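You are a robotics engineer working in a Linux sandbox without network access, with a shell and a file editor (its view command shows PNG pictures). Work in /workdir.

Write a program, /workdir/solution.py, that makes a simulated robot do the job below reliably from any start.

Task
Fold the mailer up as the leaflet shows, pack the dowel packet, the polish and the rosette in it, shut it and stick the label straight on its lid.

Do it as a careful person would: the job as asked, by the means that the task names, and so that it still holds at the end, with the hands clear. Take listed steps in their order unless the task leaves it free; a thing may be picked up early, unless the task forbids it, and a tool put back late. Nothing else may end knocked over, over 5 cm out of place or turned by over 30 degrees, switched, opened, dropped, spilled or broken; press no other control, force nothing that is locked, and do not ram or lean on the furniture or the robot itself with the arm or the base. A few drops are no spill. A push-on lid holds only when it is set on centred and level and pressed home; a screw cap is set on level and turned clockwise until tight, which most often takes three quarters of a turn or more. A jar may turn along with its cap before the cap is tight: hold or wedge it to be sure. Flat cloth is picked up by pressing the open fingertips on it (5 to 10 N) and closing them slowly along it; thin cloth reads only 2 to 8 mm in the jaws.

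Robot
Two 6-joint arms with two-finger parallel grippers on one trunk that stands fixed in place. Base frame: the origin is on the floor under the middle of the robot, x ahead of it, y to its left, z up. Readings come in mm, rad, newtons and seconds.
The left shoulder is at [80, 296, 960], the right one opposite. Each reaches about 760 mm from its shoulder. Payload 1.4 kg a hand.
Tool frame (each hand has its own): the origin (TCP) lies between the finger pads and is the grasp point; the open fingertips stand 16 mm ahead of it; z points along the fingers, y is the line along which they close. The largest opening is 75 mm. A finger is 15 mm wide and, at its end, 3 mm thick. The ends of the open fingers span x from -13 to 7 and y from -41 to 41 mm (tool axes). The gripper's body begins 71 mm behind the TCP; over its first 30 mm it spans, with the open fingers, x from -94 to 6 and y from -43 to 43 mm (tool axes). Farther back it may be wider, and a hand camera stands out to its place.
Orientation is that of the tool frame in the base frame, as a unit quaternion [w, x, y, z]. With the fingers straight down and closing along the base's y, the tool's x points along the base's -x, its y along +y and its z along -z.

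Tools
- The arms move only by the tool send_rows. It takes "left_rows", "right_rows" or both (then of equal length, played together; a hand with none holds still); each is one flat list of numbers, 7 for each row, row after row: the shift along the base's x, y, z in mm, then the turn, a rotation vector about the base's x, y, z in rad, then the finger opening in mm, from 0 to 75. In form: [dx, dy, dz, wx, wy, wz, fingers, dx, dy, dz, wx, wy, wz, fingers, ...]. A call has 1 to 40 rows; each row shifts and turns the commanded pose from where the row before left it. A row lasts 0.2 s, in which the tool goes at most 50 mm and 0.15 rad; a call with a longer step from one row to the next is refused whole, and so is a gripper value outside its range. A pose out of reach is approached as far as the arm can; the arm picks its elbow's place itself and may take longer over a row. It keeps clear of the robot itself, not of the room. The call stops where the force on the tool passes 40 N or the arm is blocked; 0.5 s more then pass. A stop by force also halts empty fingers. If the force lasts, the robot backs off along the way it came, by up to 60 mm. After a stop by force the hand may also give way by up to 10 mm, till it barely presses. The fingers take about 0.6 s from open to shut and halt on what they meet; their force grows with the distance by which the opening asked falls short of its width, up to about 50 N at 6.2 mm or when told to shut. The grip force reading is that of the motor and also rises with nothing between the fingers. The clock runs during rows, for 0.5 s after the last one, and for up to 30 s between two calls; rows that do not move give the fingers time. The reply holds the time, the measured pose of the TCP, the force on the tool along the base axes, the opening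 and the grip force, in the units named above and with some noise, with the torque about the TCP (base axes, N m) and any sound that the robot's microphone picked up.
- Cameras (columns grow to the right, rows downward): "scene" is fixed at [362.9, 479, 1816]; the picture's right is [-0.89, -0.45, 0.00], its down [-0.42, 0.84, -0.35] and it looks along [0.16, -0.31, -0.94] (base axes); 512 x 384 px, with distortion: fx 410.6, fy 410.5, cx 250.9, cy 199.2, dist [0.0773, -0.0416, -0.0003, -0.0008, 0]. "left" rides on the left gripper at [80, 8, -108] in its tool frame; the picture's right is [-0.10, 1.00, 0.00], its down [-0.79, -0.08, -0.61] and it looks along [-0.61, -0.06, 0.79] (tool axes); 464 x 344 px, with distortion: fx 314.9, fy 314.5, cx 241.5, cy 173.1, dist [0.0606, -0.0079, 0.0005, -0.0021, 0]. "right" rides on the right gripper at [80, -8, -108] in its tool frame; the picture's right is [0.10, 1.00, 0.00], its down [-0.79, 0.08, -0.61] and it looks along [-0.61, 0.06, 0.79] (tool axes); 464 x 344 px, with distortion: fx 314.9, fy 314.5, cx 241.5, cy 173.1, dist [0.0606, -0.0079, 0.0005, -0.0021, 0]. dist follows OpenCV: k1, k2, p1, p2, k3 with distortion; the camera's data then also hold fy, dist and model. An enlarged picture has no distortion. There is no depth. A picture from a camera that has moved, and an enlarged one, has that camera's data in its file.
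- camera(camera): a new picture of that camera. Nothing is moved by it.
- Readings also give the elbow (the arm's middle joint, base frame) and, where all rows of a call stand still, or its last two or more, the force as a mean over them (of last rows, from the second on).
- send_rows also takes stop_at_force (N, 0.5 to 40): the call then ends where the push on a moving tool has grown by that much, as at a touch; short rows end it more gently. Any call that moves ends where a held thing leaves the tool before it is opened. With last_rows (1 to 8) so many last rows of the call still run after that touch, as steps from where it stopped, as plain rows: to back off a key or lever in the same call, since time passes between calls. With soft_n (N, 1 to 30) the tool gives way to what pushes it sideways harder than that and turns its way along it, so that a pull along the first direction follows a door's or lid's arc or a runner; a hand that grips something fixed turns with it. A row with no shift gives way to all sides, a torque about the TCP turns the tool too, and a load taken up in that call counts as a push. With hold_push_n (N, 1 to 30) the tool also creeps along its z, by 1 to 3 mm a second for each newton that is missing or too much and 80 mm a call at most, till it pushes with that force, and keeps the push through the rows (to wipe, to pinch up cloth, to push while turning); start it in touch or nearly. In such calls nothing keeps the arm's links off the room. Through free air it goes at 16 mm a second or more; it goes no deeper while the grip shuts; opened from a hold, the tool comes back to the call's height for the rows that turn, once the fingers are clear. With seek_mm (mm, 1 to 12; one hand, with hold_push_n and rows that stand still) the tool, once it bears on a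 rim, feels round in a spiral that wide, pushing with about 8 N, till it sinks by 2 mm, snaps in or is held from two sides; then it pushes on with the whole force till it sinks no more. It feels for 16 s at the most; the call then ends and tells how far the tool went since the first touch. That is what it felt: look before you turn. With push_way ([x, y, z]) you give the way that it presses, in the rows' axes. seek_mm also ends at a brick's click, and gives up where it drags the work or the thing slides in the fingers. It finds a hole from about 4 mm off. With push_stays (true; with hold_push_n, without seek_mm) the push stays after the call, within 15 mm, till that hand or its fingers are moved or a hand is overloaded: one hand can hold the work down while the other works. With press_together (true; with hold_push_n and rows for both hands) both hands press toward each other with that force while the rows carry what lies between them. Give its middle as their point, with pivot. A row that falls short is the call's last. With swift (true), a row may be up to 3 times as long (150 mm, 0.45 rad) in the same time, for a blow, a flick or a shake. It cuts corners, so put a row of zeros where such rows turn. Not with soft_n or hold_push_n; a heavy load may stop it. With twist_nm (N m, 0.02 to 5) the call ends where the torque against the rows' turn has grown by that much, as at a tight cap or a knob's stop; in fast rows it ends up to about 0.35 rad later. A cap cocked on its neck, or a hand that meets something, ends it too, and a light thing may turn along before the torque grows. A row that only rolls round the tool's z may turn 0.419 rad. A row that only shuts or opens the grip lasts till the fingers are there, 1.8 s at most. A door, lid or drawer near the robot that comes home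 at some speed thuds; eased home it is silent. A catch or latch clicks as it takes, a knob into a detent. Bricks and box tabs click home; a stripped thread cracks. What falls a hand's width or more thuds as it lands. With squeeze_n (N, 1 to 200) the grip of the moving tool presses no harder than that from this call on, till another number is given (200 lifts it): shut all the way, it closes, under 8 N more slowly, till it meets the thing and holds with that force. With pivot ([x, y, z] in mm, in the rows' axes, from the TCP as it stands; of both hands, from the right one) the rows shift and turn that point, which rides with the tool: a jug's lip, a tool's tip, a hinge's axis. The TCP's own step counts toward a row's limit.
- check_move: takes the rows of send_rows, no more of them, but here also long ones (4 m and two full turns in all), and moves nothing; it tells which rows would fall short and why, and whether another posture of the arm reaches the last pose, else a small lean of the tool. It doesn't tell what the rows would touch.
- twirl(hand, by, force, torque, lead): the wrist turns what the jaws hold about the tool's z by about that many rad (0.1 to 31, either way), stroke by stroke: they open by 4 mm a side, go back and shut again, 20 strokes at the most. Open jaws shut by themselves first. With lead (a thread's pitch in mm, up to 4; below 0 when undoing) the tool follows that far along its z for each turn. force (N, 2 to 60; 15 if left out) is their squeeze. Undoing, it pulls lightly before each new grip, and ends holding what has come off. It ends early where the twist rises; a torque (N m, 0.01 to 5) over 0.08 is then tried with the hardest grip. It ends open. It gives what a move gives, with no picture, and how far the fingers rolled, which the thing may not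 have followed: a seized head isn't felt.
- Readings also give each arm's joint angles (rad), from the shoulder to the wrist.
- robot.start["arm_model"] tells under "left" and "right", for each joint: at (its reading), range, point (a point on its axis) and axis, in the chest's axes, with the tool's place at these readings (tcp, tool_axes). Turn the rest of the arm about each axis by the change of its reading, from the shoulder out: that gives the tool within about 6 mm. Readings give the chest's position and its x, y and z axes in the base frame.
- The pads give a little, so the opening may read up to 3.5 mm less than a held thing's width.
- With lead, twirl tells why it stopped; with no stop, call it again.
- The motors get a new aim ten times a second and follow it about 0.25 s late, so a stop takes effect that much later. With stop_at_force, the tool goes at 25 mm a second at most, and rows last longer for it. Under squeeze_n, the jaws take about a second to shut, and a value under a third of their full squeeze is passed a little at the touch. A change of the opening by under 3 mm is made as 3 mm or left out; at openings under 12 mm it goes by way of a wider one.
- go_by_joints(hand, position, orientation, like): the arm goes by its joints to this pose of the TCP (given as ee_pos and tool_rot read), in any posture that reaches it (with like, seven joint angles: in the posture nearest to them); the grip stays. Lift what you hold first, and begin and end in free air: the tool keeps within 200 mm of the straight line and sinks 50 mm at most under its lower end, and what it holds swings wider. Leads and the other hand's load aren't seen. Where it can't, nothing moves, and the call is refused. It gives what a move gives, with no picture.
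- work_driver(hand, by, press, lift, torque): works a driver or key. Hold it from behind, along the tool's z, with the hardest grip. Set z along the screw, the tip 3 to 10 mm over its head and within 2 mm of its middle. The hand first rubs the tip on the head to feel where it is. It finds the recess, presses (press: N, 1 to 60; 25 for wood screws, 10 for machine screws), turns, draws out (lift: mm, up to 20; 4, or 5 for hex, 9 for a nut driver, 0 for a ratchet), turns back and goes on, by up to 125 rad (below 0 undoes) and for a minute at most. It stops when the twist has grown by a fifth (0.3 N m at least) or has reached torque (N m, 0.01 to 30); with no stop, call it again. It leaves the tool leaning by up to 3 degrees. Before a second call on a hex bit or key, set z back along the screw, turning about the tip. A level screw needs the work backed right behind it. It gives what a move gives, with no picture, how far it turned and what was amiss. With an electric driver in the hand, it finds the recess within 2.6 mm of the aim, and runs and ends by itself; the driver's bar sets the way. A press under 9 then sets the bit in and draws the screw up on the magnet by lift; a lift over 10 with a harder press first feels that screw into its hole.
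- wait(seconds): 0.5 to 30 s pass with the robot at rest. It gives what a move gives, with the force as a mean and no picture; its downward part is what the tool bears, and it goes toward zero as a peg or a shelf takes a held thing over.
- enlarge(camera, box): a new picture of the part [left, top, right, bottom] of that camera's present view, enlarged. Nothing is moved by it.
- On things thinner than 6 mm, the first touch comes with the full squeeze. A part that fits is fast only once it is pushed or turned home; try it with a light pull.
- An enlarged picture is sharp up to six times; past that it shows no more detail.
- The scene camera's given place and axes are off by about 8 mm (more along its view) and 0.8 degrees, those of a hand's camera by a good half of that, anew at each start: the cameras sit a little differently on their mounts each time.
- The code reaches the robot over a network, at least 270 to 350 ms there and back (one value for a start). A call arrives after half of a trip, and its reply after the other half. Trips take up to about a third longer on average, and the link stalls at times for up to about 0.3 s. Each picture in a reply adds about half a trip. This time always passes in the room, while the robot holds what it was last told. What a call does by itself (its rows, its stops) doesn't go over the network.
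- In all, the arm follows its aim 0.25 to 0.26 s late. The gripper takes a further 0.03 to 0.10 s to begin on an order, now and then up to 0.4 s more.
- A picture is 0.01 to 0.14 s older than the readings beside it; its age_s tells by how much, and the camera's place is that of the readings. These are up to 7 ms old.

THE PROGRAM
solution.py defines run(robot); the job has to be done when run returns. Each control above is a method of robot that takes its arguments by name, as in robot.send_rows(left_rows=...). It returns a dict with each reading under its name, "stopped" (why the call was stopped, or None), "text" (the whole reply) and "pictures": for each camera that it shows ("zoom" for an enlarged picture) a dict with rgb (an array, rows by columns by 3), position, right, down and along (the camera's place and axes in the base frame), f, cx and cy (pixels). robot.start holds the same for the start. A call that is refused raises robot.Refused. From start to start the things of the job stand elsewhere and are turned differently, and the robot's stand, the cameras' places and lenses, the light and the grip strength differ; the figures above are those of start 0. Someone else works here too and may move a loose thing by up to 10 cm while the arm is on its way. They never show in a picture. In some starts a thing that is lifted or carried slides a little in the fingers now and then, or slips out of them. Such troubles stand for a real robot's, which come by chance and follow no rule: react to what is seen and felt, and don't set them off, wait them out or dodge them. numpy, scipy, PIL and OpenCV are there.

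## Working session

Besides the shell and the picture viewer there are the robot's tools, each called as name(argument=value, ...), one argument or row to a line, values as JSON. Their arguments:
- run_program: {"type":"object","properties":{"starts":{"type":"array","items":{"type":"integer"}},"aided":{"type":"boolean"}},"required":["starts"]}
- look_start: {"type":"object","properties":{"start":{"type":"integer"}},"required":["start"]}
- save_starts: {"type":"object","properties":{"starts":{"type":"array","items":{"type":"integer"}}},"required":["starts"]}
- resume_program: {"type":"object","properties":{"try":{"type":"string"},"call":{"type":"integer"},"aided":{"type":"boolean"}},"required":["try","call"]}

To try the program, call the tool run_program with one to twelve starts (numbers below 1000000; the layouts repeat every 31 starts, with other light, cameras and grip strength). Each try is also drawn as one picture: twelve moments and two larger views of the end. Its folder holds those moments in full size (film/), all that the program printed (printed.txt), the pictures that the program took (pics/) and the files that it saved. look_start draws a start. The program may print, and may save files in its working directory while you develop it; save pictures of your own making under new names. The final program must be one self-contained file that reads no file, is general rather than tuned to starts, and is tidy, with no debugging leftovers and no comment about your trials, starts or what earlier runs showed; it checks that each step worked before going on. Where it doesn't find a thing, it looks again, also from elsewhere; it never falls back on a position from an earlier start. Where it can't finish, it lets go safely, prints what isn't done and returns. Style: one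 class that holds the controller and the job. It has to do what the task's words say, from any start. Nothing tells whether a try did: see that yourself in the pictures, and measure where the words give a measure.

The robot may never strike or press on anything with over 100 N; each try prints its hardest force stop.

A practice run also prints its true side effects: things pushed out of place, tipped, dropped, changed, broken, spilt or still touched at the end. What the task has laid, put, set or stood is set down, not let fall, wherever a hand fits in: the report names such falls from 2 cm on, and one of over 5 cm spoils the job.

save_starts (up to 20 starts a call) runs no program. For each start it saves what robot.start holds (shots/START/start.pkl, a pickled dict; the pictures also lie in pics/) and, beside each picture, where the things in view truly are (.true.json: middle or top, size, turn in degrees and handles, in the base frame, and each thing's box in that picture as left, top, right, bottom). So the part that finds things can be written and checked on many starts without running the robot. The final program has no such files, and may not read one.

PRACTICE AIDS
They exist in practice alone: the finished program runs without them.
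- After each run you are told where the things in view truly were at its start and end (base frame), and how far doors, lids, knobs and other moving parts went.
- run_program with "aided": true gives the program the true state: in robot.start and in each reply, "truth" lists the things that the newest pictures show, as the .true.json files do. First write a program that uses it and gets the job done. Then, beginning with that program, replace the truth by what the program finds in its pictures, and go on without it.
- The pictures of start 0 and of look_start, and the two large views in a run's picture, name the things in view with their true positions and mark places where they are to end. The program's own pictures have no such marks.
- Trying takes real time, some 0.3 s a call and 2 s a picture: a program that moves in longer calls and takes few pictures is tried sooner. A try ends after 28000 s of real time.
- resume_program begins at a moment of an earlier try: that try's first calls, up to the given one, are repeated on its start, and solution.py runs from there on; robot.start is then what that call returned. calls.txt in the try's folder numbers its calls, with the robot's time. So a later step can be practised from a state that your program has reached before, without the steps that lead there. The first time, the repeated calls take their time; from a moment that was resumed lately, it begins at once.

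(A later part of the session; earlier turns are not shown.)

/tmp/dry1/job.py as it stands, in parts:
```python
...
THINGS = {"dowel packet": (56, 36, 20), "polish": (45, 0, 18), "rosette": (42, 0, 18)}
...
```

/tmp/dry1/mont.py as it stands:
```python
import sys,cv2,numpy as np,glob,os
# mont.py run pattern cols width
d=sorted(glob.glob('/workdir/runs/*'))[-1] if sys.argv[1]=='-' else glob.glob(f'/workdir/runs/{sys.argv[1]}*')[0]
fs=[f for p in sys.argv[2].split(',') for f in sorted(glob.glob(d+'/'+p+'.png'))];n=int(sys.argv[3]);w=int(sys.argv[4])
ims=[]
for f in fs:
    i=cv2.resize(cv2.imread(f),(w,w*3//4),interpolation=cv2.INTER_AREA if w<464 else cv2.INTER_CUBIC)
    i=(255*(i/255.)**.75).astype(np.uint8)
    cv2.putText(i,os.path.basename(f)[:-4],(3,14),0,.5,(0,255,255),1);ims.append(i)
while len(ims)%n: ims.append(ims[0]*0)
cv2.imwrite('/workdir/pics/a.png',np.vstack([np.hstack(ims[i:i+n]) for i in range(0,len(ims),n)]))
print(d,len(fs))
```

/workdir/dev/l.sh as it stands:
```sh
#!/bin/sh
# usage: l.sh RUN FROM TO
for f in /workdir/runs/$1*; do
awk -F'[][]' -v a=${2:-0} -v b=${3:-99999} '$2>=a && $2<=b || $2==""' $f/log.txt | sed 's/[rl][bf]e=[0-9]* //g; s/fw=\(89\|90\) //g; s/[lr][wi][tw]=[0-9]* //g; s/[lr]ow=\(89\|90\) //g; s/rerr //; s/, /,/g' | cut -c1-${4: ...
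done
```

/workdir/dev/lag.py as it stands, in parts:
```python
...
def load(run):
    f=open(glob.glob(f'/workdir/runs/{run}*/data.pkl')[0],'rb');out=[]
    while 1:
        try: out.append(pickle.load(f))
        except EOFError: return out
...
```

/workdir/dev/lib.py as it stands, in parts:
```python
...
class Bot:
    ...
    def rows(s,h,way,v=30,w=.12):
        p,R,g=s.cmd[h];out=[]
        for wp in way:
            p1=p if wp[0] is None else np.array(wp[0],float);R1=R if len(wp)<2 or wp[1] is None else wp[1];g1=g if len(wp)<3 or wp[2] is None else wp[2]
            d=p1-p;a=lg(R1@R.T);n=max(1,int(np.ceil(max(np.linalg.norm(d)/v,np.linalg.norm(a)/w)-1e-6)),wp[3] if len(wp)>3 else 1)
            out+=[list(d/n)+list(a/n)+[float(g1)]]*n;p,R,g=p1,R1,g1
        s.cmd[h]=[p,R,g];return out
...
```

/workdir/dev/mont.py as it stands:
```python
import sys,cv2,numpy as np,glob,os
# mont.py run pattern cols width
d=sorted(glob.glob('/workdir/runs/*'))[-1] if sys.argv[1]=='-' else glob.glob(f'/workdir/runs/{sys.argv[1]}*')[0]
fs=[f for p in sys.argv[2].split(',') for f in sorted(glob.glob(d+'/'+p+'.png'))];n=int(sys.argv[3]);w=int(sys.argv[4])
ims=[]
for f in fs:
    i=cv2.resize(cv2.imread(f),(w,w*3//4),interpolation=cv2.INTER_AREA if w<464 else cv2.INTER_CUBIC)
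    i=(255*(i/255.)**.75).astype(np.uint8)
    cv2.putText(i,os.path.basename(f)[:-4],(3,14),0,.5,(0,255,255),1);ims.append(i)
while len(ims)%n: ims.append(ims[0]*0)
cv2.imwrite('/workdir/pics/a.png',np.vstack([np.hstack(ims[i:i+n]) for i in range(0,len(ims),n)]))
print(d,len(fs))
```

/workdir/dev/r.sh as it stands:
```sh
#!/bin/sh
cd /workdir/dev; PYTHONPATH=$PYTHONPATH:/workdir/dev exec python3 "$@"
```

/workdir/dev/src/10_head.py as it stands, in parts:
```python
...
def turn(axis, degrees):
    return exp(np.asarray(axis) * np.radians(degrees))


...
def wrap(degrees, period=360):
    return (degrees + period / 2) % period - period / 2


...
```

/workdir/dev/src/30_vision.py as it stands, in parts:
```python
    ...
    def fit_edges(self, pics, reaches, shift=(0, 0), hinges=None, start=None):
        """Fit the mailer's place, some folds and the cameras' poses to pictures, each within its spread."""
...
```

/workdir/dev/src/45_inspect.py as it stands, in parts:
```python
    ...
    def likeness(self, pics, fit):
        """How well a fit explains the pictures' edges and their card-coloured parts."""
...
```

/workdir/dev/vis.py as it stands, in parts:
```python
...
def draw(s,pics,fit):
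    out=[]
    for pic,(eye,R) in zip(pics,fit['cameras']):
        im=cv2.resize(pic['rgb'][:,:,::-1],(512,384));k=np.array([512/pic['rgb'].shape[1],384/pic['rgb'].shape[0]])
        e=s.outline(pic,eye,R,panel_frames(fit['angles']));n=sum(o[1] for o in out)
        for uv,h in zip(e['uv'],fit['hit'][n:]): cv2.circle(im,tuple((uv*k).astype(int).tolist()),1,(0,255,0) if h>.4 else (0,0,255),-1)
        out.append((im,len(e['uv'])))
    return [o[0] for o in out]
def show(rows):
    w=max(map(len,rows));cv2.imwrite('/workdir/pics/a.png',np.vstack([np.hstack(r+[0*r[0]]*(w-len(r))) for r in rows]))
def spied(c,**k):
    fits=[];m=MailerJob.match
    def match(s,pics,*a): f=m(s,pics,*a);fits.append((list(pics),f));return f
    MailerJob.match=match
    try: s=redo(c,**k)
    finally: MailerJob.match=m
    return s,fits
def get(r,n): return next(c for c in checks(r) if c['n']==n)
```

```bash
cd /workdir/dev; grep "^\[8[23][0-9]\] match" ../runs/102_start69/log.txt; cat > /tmp/v1.py <<'E'
from vis import *
c=get('102_start69',836);print(c['pics'])
s,fits=spied(c,talk=True)
pics,f=fits[-1];rows=[draw(s,pics,f)];print(f['score'],f['angles']['tuck'],f['angles']['lid'],f['spread'])
g=s.match(pics,[dict(place=s.place,angles={**s.angles,'tuck':26,'lid':6})],['tuck']);print(g['score'],g['angles']['tuck'],g['angles']['lid'])
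g=s.fit_edges(pics,(9,5,3,2),(3,1),{'tuck':3,'lid':3},dict(place=s.place,angles={**s.angles,'tuck':26,'lid':6}));print(s.likeness(pics,g),g['angles']['tuck'],g['angles']['lid'])
rows.append(draw(s,pics,g));show(rows)
E
./r.sh /tmp/v1.py
```

```text
[834] match 1 68.1 185.3 ['tuck']
[836] match 2 68.8 401.3 []
['/workdir/runs/102_start69/p0834s.pic', '/workdir/runs/102_start69/p0836r.pic']
[836] match 1 67.3 183.4 ['tuck']
[836] match 2 67.5 393.4 []
393.4206265807152 71.00587567072323 9.684927425550923 {'lid': np.float64(0.1442352745448341), 'tuck': np.float64(1.2120363480282557)}
428.1624715924263 23.983728639861447 9.84779979782233
430.96320939064026 24.049695652421743 9.829643381114888
```

View /workdir/pics/a.png

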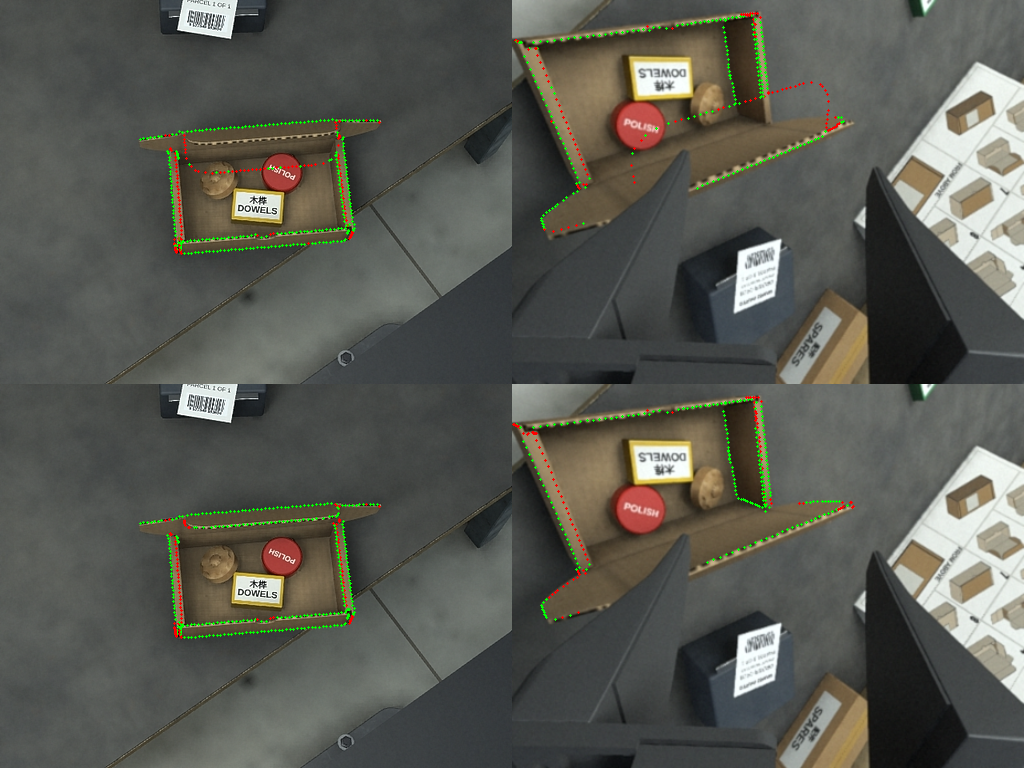

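```bash
cd /workdir/dev; ./l.sh 102_start54 875 905 200 | grep -v "refine\| match \|unmoved\|MARK" | sed 's/tipM //' | cut -c1-175; echo; ./l.sh 102_start69 804 824 200 | sed 's/tipM //' | cut -c1-175 | head -9; grep -n "def spring" -A22 src/10_head.py
```

```text
[878] hold r [66.9,48.3,94.2] err [0.9,0.1,-0.5] 0.3 F [1.5,0.9,1.2] g 2.3
[886] [15] plan [ 0.  -4.7 -1.8] extra [0. 0. 0.] lag 2.2/5.4 held [-6.  5.  2.] l [1.6,44.5,184.2] err [0.4,-3.5,-3.8] 1.2 F [0.6,4.8,3.5] g 0.0
[887] [30] plan [ 0.  -4.1 -3. ] extra [ 0.  -0.6  0.3] lag 6.0/8.5 held [-14.  10.   3.] l [1.4,36.4,182.3] err [1.3,-1.3,-1.4] 0.5 F [0.4,4.8,4.0] g 0.0
[888] [30] plan [ 0.  -4.1 -3. ] extra [ 0.  -1.3  0.1] lag -3.6/5.5 held [-18.  12.   4.] l [1.7,27.5,178.2] err [1.4,-5.1,-5.5] 1.4 F [0.4,4.7,1.9] g 0.0
[889] [46] plan [ 0.  -3.1 -3.9] extra [ 0.  -1.   0.1] lag -3.4/4.8 held [-20.  14.   5.] l [1.8,19.6,172.2] err [1.7,-2.3,-4.7] 0.9 F [0.5,5.6,2.5] g 0.0
[890] [61] plan [ 0.  -2.  -4.6] extra [ 0.  -0.8  0.2] lag 4.3/5.8 held [-20.  14.   5.] l [1.0,18.7,171.7] err [0.9,5.2,2.4] 1.4 F [0.1,5.9,4.3] g 0.0
[891] [61] plan [ 0.  -2.  -4.6] extra [ 0.  -1.  -0.3] lag 1.3/3.3 held [-20.  14.   5.] l [2.2,16.7,169.3] err [2.2,3.3,0.0] 1.0 F [2.1,3.2,7.4] g 0.0
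[892] [76] plan [ 0.  -0.7 -5. ] extra [ 0.  -0.9 -0.7] lag 10.7/12.5 held [-20.  14.   5.] l [1.6,18.1,170.3] err [1.5,7.9,9.7] 2.3 F [0.9,2.4,7.9] g 0.0
[893] [76] plan [ 0.  -0.7 -5. ] extra [ 0.  -1.1 -2. ] lag -0.3/3.6 held [-20.  14.   5.] l [2.4,13.7,159.8] err [2.2,3.6,-0.8] 0.9 F [0.3,1.9,7.7] g 0.0
[894] [92] plan [ 0.   0.6 -5. ] extra [ 0.  -0.5 -2.1] lag -1.4/4.2 held [-20.  14.   5.] l [2.2,13.5,150.6] err [2.2,4.3,-0.9] 0.8 F [1.4,1.7,7.1] g 0.0
[895] [107] plan [ 0.   1.9 -4.6] extra [ 0. -0. -2.] lag -0.9/5.1 held [-19.  14.   5.] l [1.7,16.3,143.7] err [1.8,5.3,1.0] 1.3 F [1.3,0.3,8.1] g 0.0
[896] [122] plan [ 0.   3.1 -4. ] extra [ 0.   0.4 -1.9] lag 3.6/8.2 held [-13.  11.   3.] l [1.4,19.1,141.9] err [0.7,10.3,7.4] 3.0 F [0.4,-1.3,6.3] g 0.0
[897] [122] plan [ 0.   3.1 -4. ] extra [ 0.   0.7 -2.2] lag -1.0/7.9 held [-12.  10.   3.] l [1.5,22.2,138.6] err [1.4,8.1,4.0] 2.0 F [1.8,-2.2,5.6] g 0.0
[898] peek bw=90 rw=0 lw=0 l=8 t=130 | in ([390.0,175.0,746.0],-126.0)

[807] [15] plan [ 0.  -4.7 -1.8] extra [0. 0. 0.] lag -6.5/7.1 held [-1.  2.  0.] l [-0.3,35.1,183.0] err [-1.9,-6.8,-5.0] 1.8 F [-0.6,4.3,2.4] g 0.0
[808] [30] plan [ 0.  -4.1 -3. ] extra [0.  0.4 0.7] lag 2.7/4.3 held [-5.  4.  1.] l [-1.2,31.6,182.4] err [-1.4,-0.0,-1.1] 0.9 F [1.2,4.2,3.0] g 0.0
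[809] [46] plan [ 0.  -3.1 -3.9] extra [ 0.  -0.3  0.8] lag 2.3/2.9 held [-6.  4.  2.] l [-1.2,21.4,177.5] err [-1.2,1.8,0.7] 0.2 F [-0.9,5.2,3.6] g 0.0
[810] [61] plan [ 0.  -2.  -4.6] extra [ 0.  -0.7  0.5] lag 3.1/3.1 held [-6.  4.  2.] l [-1.4,14.5,171.8] err [-1.4,1.6,2.7] 0.6 F [-1.1,3.8,3.7] g 0.0
[811] [61] plan [ 0.  -2.  -4.6] extra [ 0.  -0.8  0.1] lag 1.1/2.3 held [-5.  4.  1.] l [-1.7,15.2,169.3] err [-1.8,2.4,0.2] 0.5 F [-0.3,2.1,7.7] g 0.0
[812] [76] plan [ 0.  -0.7 -5. ] extra [ 0.  -0.8 -0.2] lag 9.3/10.5 held [-5.  4.  1.] l [-1.9,15.7,169.1] err [-2.0,6.0,8.6] 1.9 F [-1.6,2.1,6.7] g 0.0
[813] [76] plan [ 0.  -0.7 -5. ] extra [ 0.  -1.  -1.3] lag 5.4/9.3 held [-5.  4.  1.] l [-2.8,18.0,164.8] err [-2.8,8.3,4.3] 2.2 F [-1.3,1.0,9.8] g 0.0
[814] [76] plan [ 0.  -0.7 -5. ] extra [ 0.  -1.1 -1.9] lag 4.2/8.5 held [-5.  4.  1.] l [-3.8,17.7,163.7] err [-3.9,8.0,3.2] 2.1 F [0.3,1.2,10.2] g 0.0
[815] [76] plan [ 0.  -0.7 -5. ] extra [ 0.  -1.2 -2.5] lag 4.7/8.6 held [-5.  4.  1.] l [-3.7,17.5,164.1] err [-3.8,7.8,3.6] 2.1 F [-0.4,3.8,6.3] g 0.0
377:def spring(name, rest, angle):
378-    """The moment with which a crease resists at an angle."""
379-    return PANELS[name]["moment"] * np.clip((angle - rest) / span(rest), 0.02, 1)
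380-
381-
382-def sprung(angle):
383-    """The angle to which a crease springs back from this one."""
384-    return KEEPS * (angle - GIVE)
385-
386-
387-def bowed(angles, names, point, push):
388-    """The angles of the creases between a push on a point and the crease that it works on."""
389-    panels = {name: PANELS[name] for name in names}
390-    return {name: angles[name] + span(angles[name]) * min(push * (point - p["hinge"]) @ p["out"] / p["moment"], 1)
391-            for name, p in panels.items()}
392-
393-
394-def needed_press(holds, openings, tips, forces):
395-    """How hard each of some points must be held down, for the mailer neither to slide nor to tip under these pushes.
396-
397-    The nearer a point is to a corner of its panel, the more easily the mailer turns round it."""
398-    radius = 0.8 * ((93.2, 51.6) - np.abs(holds[:, :2])).max(1) + openings / 4 + 3
399-    twist = np.abs(cross(tips - holds[:, None], forces)[..., 2]) / np.maximum(radius, 1)[:, None]
```

```bash
cd /workdir/dev; ./l.sh 102_start54 960 1130 170 | grep -v "refine\| match \|unmoved\|MARK done\| dab " | sed 's/tipM //; s/ F \[[^]]*\]//; s/plan \[[^]]*\] extra \[[^]]*\]//' | cut -c1-150
```

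```text
[965] [18,11]  lag -0.0/4.1 held [-1. -0. -0.] r [112.5,60.5,105.5] err [-5.4,0.0,4.5] 1.7 g 0.0
[966] [36,9]  lag -1.8/9.3 held [-2. -0. -1.] r [111.6,46.9,107.0] err [-7.1,1.0,8.7] 2.6 g 0.0
[967] [54,6]  lag -5.0/6.5 held [-2. -0. -1.] r [106.4,30.6,105.0] err [-5.9,-1.2,7.9] 2.2 g 0.0
[968] [72,4]  lag -2.9/4.1 held [-2. -0. -1.] r [98.3,24.6,104.1] err [-3.5,1.0,6.7] 1.8 g 0.0
[969] [91,1]  lag -2.4/2.8 held [-2. -0. -1.] r [86.6,21.8,103.8] err [-2.3,1.1,5.1] 1.0 g 0.0
[970] [109,-4]  lag 5.8/7.1 held [1. 1. 1.] r [81.8,18.6,99.5] err [0.5,-2.6,-1.9] 0.9 g 0.0
[971] [109,-4]  lag 1.4/2.7 held [3. 2. 1.] r [78.1,21.7,101.3] err [-1.0,-1.5,-0.0] 0.2 g 0.0
[972] [127,-9]  lag 3.7/3.9 held [5. 2. 1.] r [70.6,30.4,100.9] err [1.9,0.1,-2.1] 0.6 g 0.0
[973] [127,-9]  lag -1.5/2.9 held [5. 3. 1.] r [64.4,31.3,103.9] err [-2.7,-0.9,0.9] 0.5 g 0.0
[974] [145,-14]  lag 1.6/3.4 held [6. 3. 2.] r [61.1,42.7,99.4] err [1.7,0.3,-3.3] 0.6 g 0.0
[975] [163,-16]  lag 0.1/1.0 held [6. 3. 2.] r [51.5,52.9,98.6] err [-1.0,-0.8,-1.7] 0.2 g 0.0
[976] peek rw=168 lw=89 l=-5 t=56 | in ([408.0,173.0,744.0],-126.0)
[985] seen [415.7,172.5,-126.1] bw=90 l=1 t=55 lw=91 rw=90 | true bw=89 rw=91 lw=89 l=-1 t=56 (([406.0,171.0,743.0],-126.0),([403.0,173.0,741.0],-126.
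[985] MARK fold the right wing t 3032.9
[985] fold put the tuck in 1.2
[985] plan left (7.5,0,10,70,-10,-1) 1.2 [33.1,56.9,33.1] [-0.6,-0.2,-0.8] [-0.8,-0.1,0.6] 0.0 0.0
[991] hold r [35.5,58.2,26.9] err [2.4,1.3,-6.2] 0.8 g 0.0
[995] [1,55]  l [-0.7,40.6,175.4] err [-0.5,-0.1,-0.0] 0.3 g 25.8
[996] [21,86]  l [-1.7,16.9,148.9] err [-1.5,11.5,4.0] 2.5 g 39.5
[997] [21,86]  l [-1.0,12.2,146.7] err [-0.8,6.8,1.8] 1.3 g 39.5
[998] [44,65]  l [3.6,-39.4,122.4] err [3.8,-7.1,1.7] 1.7 g 42.9
[999] [46,108]  l [1.1,-23.3,106.7] err [1.3,-2.7,-1.5] 0.6 g 37.2
[1000] [46,108]  l [1.9,-22.5,106.5] err [2.2,-1.9,-1.7] 0.6 g 37.2
[1001] wedged [-0.5,1.4,0.4] 43.2 64.7 34.5 82 prop [35.4,56.7,28.5]
[1002] [52,108]  l [-0.2,-29.1,96.2] err [-2.2,-1.3,-4.6] 1.6 g 37.2
[1003] [52,108]  l [1.1,-28.6,95.4] err [-0.9,-0.8,-5.4] 1.5 g 37.2
[1004] wedged [3.8,0.1,0.9] 51.1 67.4 30.1 78 prop [35.4,56.4,28.8]
[1005] [52,108]  l [0.3,-28.5,98.6] err [-0.8,-0.7,-2.2] 0.7 g 37.2
[1006] wedged [-1.5,-0.2,0.1] 48.7 114.6 34.2 91 prop [35.4,56.1,29.0]
[1007] [60,108]  l [1.3,-32.9,91.2] err [1.0,0.6,1.9] 0.5 g 37.2
[1008] wedged [-1.2,-3.6,-0.8] 53.2 115.9 38.3 85 prop [35.4,55.9,29.2]
[1009] [71,108]  l [2.8,-38.7,74.3] err [1.5,-0.2,2.1] 0.3 g 36.9
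[1010] wedged [2.0,-4.2,-1.5] 65.3 94.4 31.2 57 prop [35.4,55.7,29.5]
[1011] [71,108]  l [2.4,-41.6,72.1] err [-0.4,1.1,1.3] 0.3 g 36.9
[1012] wedged [1.5,-6.0,0.1] 67.7 95.7 34.5 64 prop [35.4,56.0,29.6]
[1013] [74,102]  l [-0.0,-46.9,65.3] err [-2.4,0.3,-2.7] 0.9 g 36.9
[1014] [77,100]  l [1.6,-49.4,61.1] err [-0.8,-0.6,-0.9] 0.5 g 44.1
[1015] wedged [2.2,-4.0,-0.3] 61.0 87.7 83.8 104 prop [34.9,56.8,29.6]
[1016] [84,95]  l [0.9,-54.0,54.1] err [-1.5,2.1,0.1] 1.1 g 52.4
[1017] [91,90]  l [1.2,-54.1,54.2] err [-1.1,3.3,8.7] 1.8 g 52.4
[1018] [91,90]  l [1.1,-53.8,53.8] err [-1.3,3.6,8.3] 1.9 g 52.4
[1020] peek bw=89 rw=91 lw=89 l=81 t=96 | in ([403.0,172.0,743.0],-125.0)
[1028] seen [413.4,172.4,-125.9] bw=90 l=84 t=96 lw=89 rw=89 | true rw=91 lw=89 l=80 t=97 (([404.0,171.0,743.0],-126.0),([401.0,173.0,741.0],-126.0)) 
[1028] MARK put the tuck in t 3142.6
[1028] fold press the lid home 15.0
[1028] plan left (0.0,0,0,-1) 15.0
[1033] [82]  l [-0.4,-27.4,70.1] err [-0.4,-1.3,1.8] 0.3 g 27.7
[1034] [84]  l [-0.5,-27.7,69.0] err [-0.5,-1.1,3.9] 0.4 g 27.7
[1035] [86]  l [-0.5,-27.7,68.4] err [-0.5,-0.7,6.6] 0.4 g 27.7
[1036] [89]  l [-0.6,-27.8,68.3] err [-0.6,-0.6,9.7] 0.4 g 27.7
[1037] [91]  l [-0.1,-27.9,67.9] err [-0.1,-0.6,12.6] 0.3 g 27.7
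[1038] [91]  l [-0.6,-28.2,67.9] err [-0.6,-0.8,12.6] 0.4 g 27.7
[1039] peek bw=90 rw=91 lw=89 l=81 t=97 | in ([404.0,171.0,743.0],-126.0)
[1044] seen [413.4,172.5,-125.9] bw=90 l=84 t=96 lw=89 rw=89 | true rw=91 lw=89 l=80 t=97 (([404.0,171.0,743.0],-126.0),([401.0,173.0,741.0],-126.0)) 
[1044] MARK press the lid home t 3189.1
[1044] fold press the lid home 16.6
[1044] plan left (0.0,0,0,-1) 16.6
[1049] [82]  l [0.3,-27.5,70.1] err [0.3,-1.3,2.5] 0.3 g 28.5
[1050] [84]  l [-0.6,-27.9,68.9] err [-0.6,-1.2,4.4] 0.3 g 28.5
[1051] [87]  l [0.3,-27.6,68.6] err [0.3,-0.6,7.2] 0.4 g 28.5
[1052] [89]  l [-0.3,-28.1,68.4] err [-0.3,-0.8,10.0] 0.3 g 28.5
[1053] [91]  l [-0.4,-28.3,67.9] err [-0.4,-0.9,12.6] 0.4 g 28.5
[1054] [91]  l [-0.6,-28.4,67.9] err [-0.6,-1.0,12.6] 0.3 g 28.5
[1055] peek bw=90 rw=91 lw=89 l=80 t=97 | in ([404.0,171.0,743.0],-126.0)
[1060] seen [413.4,172.5,-126.0] bw=90 l=85 t=95 lw=89 rw=89 | true rw=91 lw=89 l=80 t=97 (([404.0,171.0,743.0],-126.0),([401.0,173.0,741.0],-126.0)) 
[1060] MARK press the lid home t 3236.3
[1060] MARK STEP shut the mailer t 3236.3
[1063] label left (1.0,1,(52,-10,-1)) 11.1 (array([552.76184082,-34.30247879,815.        ]),np.float64(163.3007583618164)) {'name': 'label','centre': 
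[1065] near (array([554.88415527,-37.59774399,815.        ]),np.float64(163.1785888671875))
[1073] pinched l [95.5,217.4,88.2] err [0.9,1.3,4.2] 0.7 g 0.4
[1074] peeled l [87.6,232.4,155.3] err [-1.1,-0.7,-4.7] 0.7 g 0.4
[1075] MARK STEP take the label t 3282.0
[1075] plan left (0,1,(52,-10,-1)) 12.1 [22.2,19.5,60.8] [-0.4,-0.6,-0.7] [0.8,-0.6,0.0] 36.0 15.0
[1079] held label 72.0 4.4 -0.7 59.1
[1087] NOT SETTLED left 9.7
[1089] peek bw=90 rw=91 lw=89 l=81 t=97 | in ([404.0,171.0,743.0],-126.0)
[1093] hold r [25.3,22.0,62.5] err [3.0,2.5,1.7] 0.9 g 36.1
[1094] peek bw=90 rw=91 lw=89 l=81 t=97 | in ([404.0,171.0,743.0],-126.0)
[1095] opened l [27.5,-17.5,77.8] err [-1.1,7.5,11.7] 3.1 g 15.2
[1096] back l [29.8,-69.5,70.3] err [1.3,0.5,0.2] 0.5 g 15.6
[1097] peek bw=91 rw=91 lw=89 l=79 t=98 | in ([404.0,171.0,743.0],-126.0)
[1099] MARK STEP lay it on the lid t 3339.3
[1102] seen [417.5,169.9,-127.0] bw=90 l=87 t=93 lw=89 rw=89 | true t=98 (([404.0,171.0,743.0],-126.0),([405.0,171.0,741.0],-127.0)) 1.5
[1103] on lid (array([24.74597774, 4.60210115,56.        ]),np.float64(-0.16179294929963817)) {'name': 'label','centre': [393.0,148.0,804.0],'size': [
[1103] plan left (0.0,1,0,-1) 15.0
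[1122] NOT SETTLED left 7.7
[1127] seen [409.6,176.0,-126.9] bw=90 l=87 t=93 lw=89 rw=89 | true lw=89 t=98 (([404.0,171.0,743.0],-126.0),([397.0,177.0,741.0],-127.0)) 1.3
[1128] on lid (array([24.83820438, 4.25787357,56.        ]),np.float64(-0.36490243843309145)) {'name': 'label','centre': [385.0,154.0,804.0],'size': [
[1128] MARK STEP press it on t 3415.0
```

View /workdir/runs/102_start54/film.png

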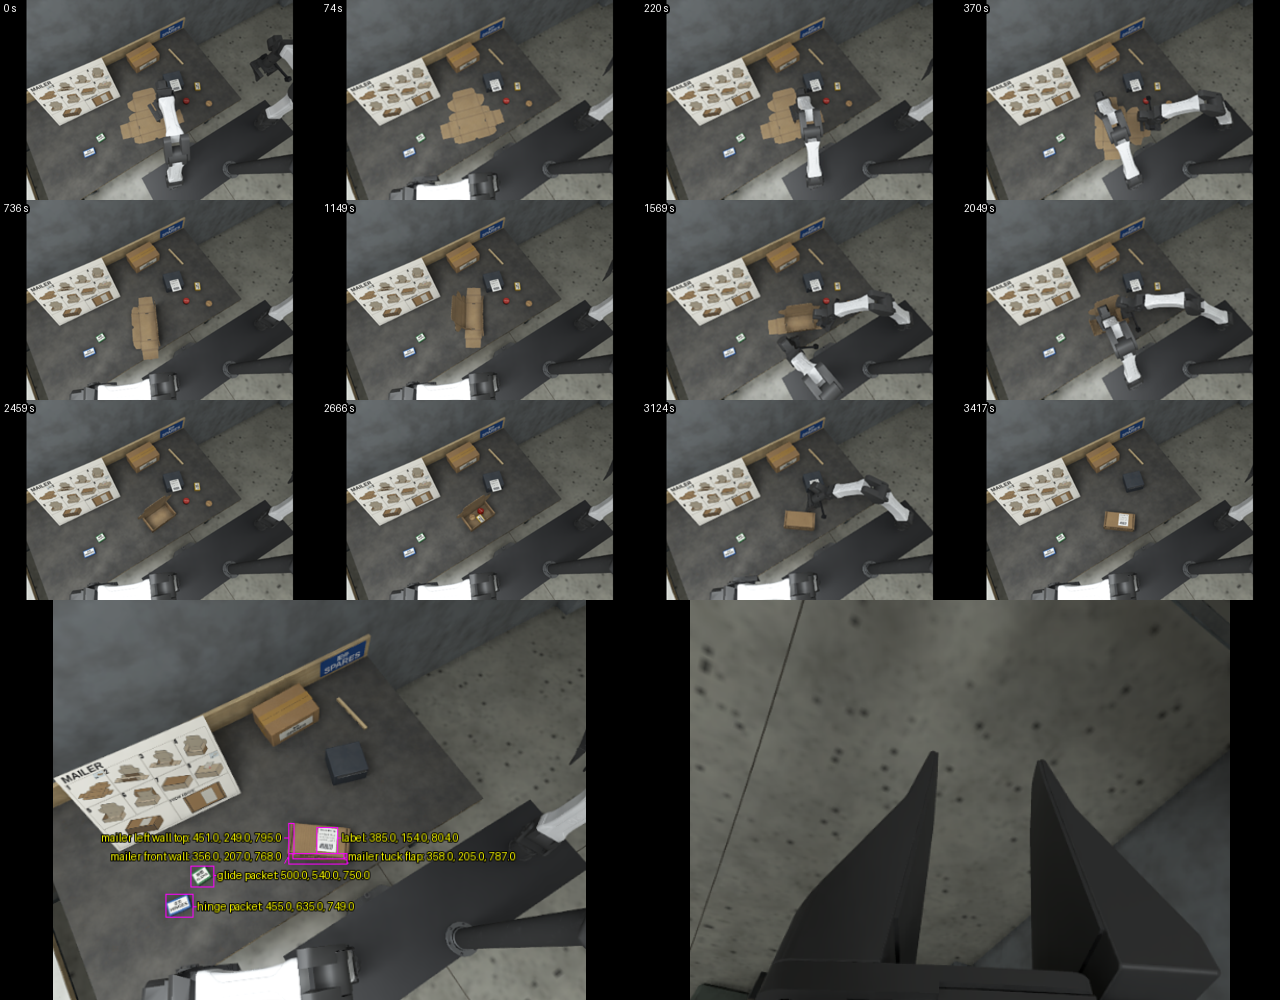

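```bash
cd /workdir/dev; cat > /tmp/v2.py <<'E'
from wrap import *
for run in ('102_start54','102_start69'):
    last=None
    for f in sorted(glob.glob(f'/workdir/runs/{run}/p*s.pic')):
        n=int(os.path.basename(f)[1:5])
        if n<660: continue
        T=pickle.load(open(f,'rb'))['truth']
        if 'mailer inside' not in T: continue
        m=T['mailer inside'];o=np.array(m.get('top') or m['centre']);M=turn(Z,m['yaw'])
        r={k[:3]:(((np.array(T[k]['centre'])-o)@M).round().astype(int).tolist(),round(wrap(T[k]['yaw']-m['yaw'],180))) for k in THINGS if k in T and np.linalg.norm(np.array(T[k]['centre'])-o)<110}
        key=np.array([v for k in r for v in r[k][0]])
        if r and (last is None or len(key)!=len(last) or np.abs(key-last).max()>2): print(run[-2:],n,r,o[2]);last=key
E
./r.sh /tmp/v2.py; ls ../runs/102_start54/p09[89]*.png ../runs/102_start54/p10[0-2]*.png | xargs -n1 basename | tr '\n' ' '; grep "fold \|pack \|target" ../runs/102_start54/log.txt | tail -22 | cut -c1-110
```

```text
54 807 {'dow': ([4, -14, 14], -90)} 743.0
54 812 {'dow': ([3, -14, 10], -90)} 743.0
54 828 {'dow': ([4, -13, 11], -89), 'pol': ([31, 23, 28], 72)} 743.0
54 833 {'dow': ([4, -26, 10], -88), 'pol': ([35, 16, 19], -88)} 743.0
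54 852 {'dow': ([4, -26, 11], -89), 'pol': ([35, 16, 19], -88), 'ros': ([-32, 19, 17], -12)} 743.0
54 857 {'dow': ([4, -25, 10], -89), 'pol': ([34, 18, 19], -85), 'ros': ([-33, 20, 9], -12)} 743.0
54 873 {'dow': ([4, -24, 10], -89), 'pol': ([37, 20, 18], -86), 'ros': ([-33, 19, 9], -12)} 743.0
54 898 {'dow': ([2, -25, 12], 89), 'pol': ([36, 20, 8], 87), 'ros': ([-34, 21, 8], -13)} 746.0
54 935 {'dow': ([1, -25, 9], -90), 'pol': ([35, 20, 9], 88), 'ros': ([-35, 21, 9], -12)} 744.0
54 1020 {'dow': ([3, -25, 10], -90), 'pol': ([39, 20, 9], 88), 'ros': ([-36, 20, 9], -12)} 743.0
69 724 {'dow': ([-1, -10, 13], 1)} 743.0
69 729 {'dow': ([0, -7, 10], 1)} 743.0
69 747 {'dow': ([-1, -5, 10], 1), 'pol': ([30, 18, 29], -31)} 743.0
69 752 {'dow': ([-3, -13, 10], -9), 'pol': ([31, 18, 19], -29)} 743.0
69 770 {'dow': ([-5, -7, 17], -9), 'pol': ([28, 25, 21], -24), 'ros': ([-42, 22, 26], -23)} 743.0
69 775 {'dow': ([-3, -13, 10], -10), 'pol': ([28, 21, 18], -27), 'ros': ([-44, 20, 19], -22)} 743.0
69 792 {'dow': ([-3, -13, 10], -10), 'pol': ([29, 22, 9], -30), 'ros': ([-43, 21, 18], -22)} 743.0
69 929 {'dow': ([-3, -13, 10], -10), 'pol': ([28, 23, 9], -30), 'ros': ([-45, 21, 9], -24)} 743.0
69 970 {'dow': ([-4, -14, 10], -11), 'pol': ([27, 23, 9], -30), 'ros': ([-45, 25, 9], -25)} 743.0
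69 1032 {'dow': ([-4, -11, 10], -15), 'pol': ([28, 24, 9], -26), 'ros': ([-46, 23, 9], -27)} 743.0
69 1072 {'dow': ([-4, -8, 10], -17), 'pol': ([31, 24, 9], -24), 'ros': ([-45, 26, 9], -34)} 743.0
69 1115 {'dow': ([-3, -8, 10], -18), 'pol': ([34, 23, 9], -22), 'ros': ([-45, 26, 9], -34)} 743.0
69 1168 {'dow': ([-3, -7, 10], -19)} 743.0
p0983s.png p0985r.png p0989r.png p0993l.png p1001l.png p1004l.png p1006l.png p1008l.png p1010l.png p1012l.png p1015l.png p1020s.png p1026s.png p1028l.png [661] fold roll the left outer wall 10.1
[717] fold roll the right outer wall 4.6
[766] MARK STEP fold up the tray t 2374.4
[769] pack dowel packet None
[771] target [436.5, 161.6, -84.3] 70.0 ('left', 4, [436.0, 162.0, -84.0], [-27.0, -52.0, 38.0])
[783] pack dowel packet (np.float64(15.897012305456341), (np.float64(-0.8970123054563413), np.float64(0.860435
[793] pack dowel packet (np.float64(15.897012305456341), (np.float64(-0.8970123054563413), np.float64(0.860435
[812] MARK STEP pack the dowel packet t 2523.9
[815] pack polish (np.float64(7.9797435396614524), (np.float64(8.65662686023493), np.float64(35.11980237215342
[833] MARK STEP pack the polish t 2590.7
[836] pack rosette (np.float64(3.863810864397662), (np.float64(7.577122054822356), np.float64(-33.316604666713
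[857] MARK STEP pack the rosette t 2659.7
[858] target [413.4, 164.9, 229.9] 83.7 ('left', 7, [413.0, 165.0, -130.0], [27.0, -52.0, 38.0])
[873] fold fold the tuck 12.0
[911] MARK fold the tuck t 2826.2
[911] fold fold the left wing 7.1
[949] MARK fold the left wing t 2932.6
[949] fold fold the right wing 11.2
[985] MARK fold the right wing t 3032.9
[985] fold put the tuck in 1.2
[1028] fold press the lid home 15.0
[1044] fold press the lid home 16.6
```

```bash
cd /workdir/dev; python3 mont.py 102_start54 'p0812s,p0828s,p0833s,p0983s' 4 330; cp ../pics/a.png ../pics/b.png; python3 mont.py 102_start69 'p0729s,p0747s,p0752s,p0775s' 4 330; python3 -c "
import cv2,numpy as np
a=cv2.imread('/workdir/pics/a.png');b=cv2.imread('/workdir/pics/b.png');cv2.imwrite('/workdir/pics/a.png',np.vstack([b,a]))"; ./l.sh 102_start54 783 857 330 | grep "pack \|down\|before\|gripped\|round it\|refine" | sed 's/np.float64//g; s/\(\.[0-9]\)[0-9]*/\1/g' | cut -c1-170;  ./l.sh 102_start69 700 775 330 | grep "pack \|down\|before\|gripped\|round it\|refine" | sed 's/np.float64//g; s/\(\.[0-9]\)[0-9]*/\1/g' | cut -c1-170
```

```text
/workdir/runs/102_start54 4
/workdir/runs/102_start69 4
[783] pack dowel packet ((15.8),((-0.8),(0.8),(-11.0),(-0.0),(35.4),array([240, 35]),(-90.0)))
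[786] before dowel packet 1.4 (array([-1.9, 1.4, 0. ]),0.7)
[787] round it r tipM [348.4,18.4,7.7] err [-1.1,-0.8,-0.3] 0.4 F [-0.4,0.1,0.6] g 74.5
[788] gripped r tipM [351.4,18.7,7.3] err [1.9,-0.5,-0.7] 0.4 F [0.6,-1.1,1.1] g 35.3
[793] pack dowel packet ((15.8),((-0.8),(0.8),(-11.0),(-0.0),(35.4),array([240, 35]),(-90.0)))
[799] before dowel packet 2.8 (array([-3.7, 2.5, 0. ]),0.7)
[800] round it r tipM [347.5,20.1,8.3] err [0.5,-0.4,0.2] 0.5 F [-0.4,-0.1,1.0] g 74.9
[801] gripped r tipM [347.2,20.5,8.0] err [0.2,0.0,-0.1] 0.2 F [-0.2,-0.7,4.1] g 35.3
[804] refine right [-1.0,-4.7,0.2] 204.1 303
[806] down r tipM [2.1,-8.2,13.3] err [1.2,-0.6,1.0] 0.3 F [4.0,-1.3,0.5] g 35.3
[812] MARK STEP pack the dowel packet t 2523.9
[815] pack polish ((7.9),((8.6),(35.1),(18.0),(2.9),(44.6),array([345, 40]),(-342.0)))
[818] before polish 0.7 (array([ 0.5,-0.8, 0. ]),0.8)
[819] round it r tipM [215.1,-21.8,8.5] err [-0.5,-1.1,0.1] 0.3 F [0.5,0.3,0.5] g 74.9
[820] gripped r tipM [216.9,-21.6,6.9] err [1.3,-0.9,-1.5] 0.2 F [0.1,-0.6,3.1] g 44.1
[823] refine right [-0.8,-4.0,-0.7] 102.2 196
[827] down r tipM [30.6,25.4,27.2] err [-4.3,3.2,12.7] 1.7 F [3.6,-3.0,3.2] g 44.1
[833] MARK STEP pack the polish t 2590.7
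[836] pack rosette ((3.8),((7.5),(-33.3),(20.0),(15.1),(48.4),array([225, 40]),(-209.8)))
[840] before rosette 1.2 (array([-1.7, 1.5, 0. ]),0.7)
[841] round it r tipM [333.2,-129.8,8.7] err [-0.0,-0.8,0.3] 0.3 F [0.6,0.3,1.5] g 74.9
[842] gripped r tipM [333.3,-130.6,7.6] err [0.1,-1.6,-0.9] 0.3 F [-0.8,-1.8,3.6] g 41.0
[845] refine right [-1.5,-3.3,-1.4] 79.5 127
[851] down r tipM [-34.1,23.8,14.9] err [0.3,-0.6,-1.2] 0.2 F [3.0,-2.5,1.3] g 41.0
[857] MARK STEP pack the rosette t 2659.7
[707] pack dowel packet ((15.8),((-0.8),(0.8),(-11.0),(-0.0),(35.4),array([255, 35]),(-180.0)))
[710] before dowel packet 2.4 (array([ 3. ,-2.2, 0. ]),0.8)
[711] round it r tipM [234.8,21.0,8.0] err [-0.4,-0.8,-0.1] 0.5 F [-1.2,-0.2,1.2] g 74.6
[712] gripped r tipM [234.8,21.3,7.0] err [-0.3,-0.4,-1.0] 0.5 F [0.7,-1.4,3.5] g 54.9
[715] refine right [-2.1,-3.4,-0.8] 194.9 302
[723] down r tipM [-0.5,-9.8,11.2] err [-1.4,-2.3,-1.1] 0.3 F [-0.2,0.2,-0.3] g 54.9
[731] MARK STEP pack the dowel packet t 2360.8
[735] pack polish ((6.6),((7.7),(35.3),(21.5),(-0.9),(46.5),array([ 0,45]),(-0.9)))
[738] before polish 1.0 (array([-0.7, 1.9, 0. ]),0.8)
[739] round it r tipM [326.6,76.8,8.2] err [-0.7,-0.9,-0.6] 0.4 F [0.8,-0.4,1.1] g 75.0
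[740] gripped r tipM [325.1,77.9,7.0] err [-2.1,0.1,-1.8] 0.5 F [0.4,2.5,0.1] g 44.0
[744] refine right [-1.9,-2.7,-1.6] 130.4 230
[746] down r tipM [29.6,31.5,25.9] err [-5.7,5.6,12.4] 1.7 F [2.3,-3.1,3.6] g 44.0
[752] MARK STEP pack the polish t 2434.2
[755] pack rosette ((9.1),((5.6),(-36.3),(15.4),(11.0),(46.3),array([285, 45]),(-273.9)))
[758] before rosette 1.0 (array([-2.3,-0.6, 0. ]),0.7)
[762] round it r tipM [366.5,184.5,8.0] err [-1.1,-0.4,-0.7] 0.1 F [0.1,-0.3,-0.2] g 75.0
[763] gripped r tipM [367.9,185.7,10.9] err [0.2,0.8,2.1] 0.4 F [-0.7,-0.4,0.4] g 40.6
[766] refine right [-2.2,-4.2,-1.0] 98.5 155
[769] down r tipM [-41.9,25.4,28.2] err [-4.7,5.7,14.8] 2.0 F [3.1,-2.7,3.7] g 40.6
```

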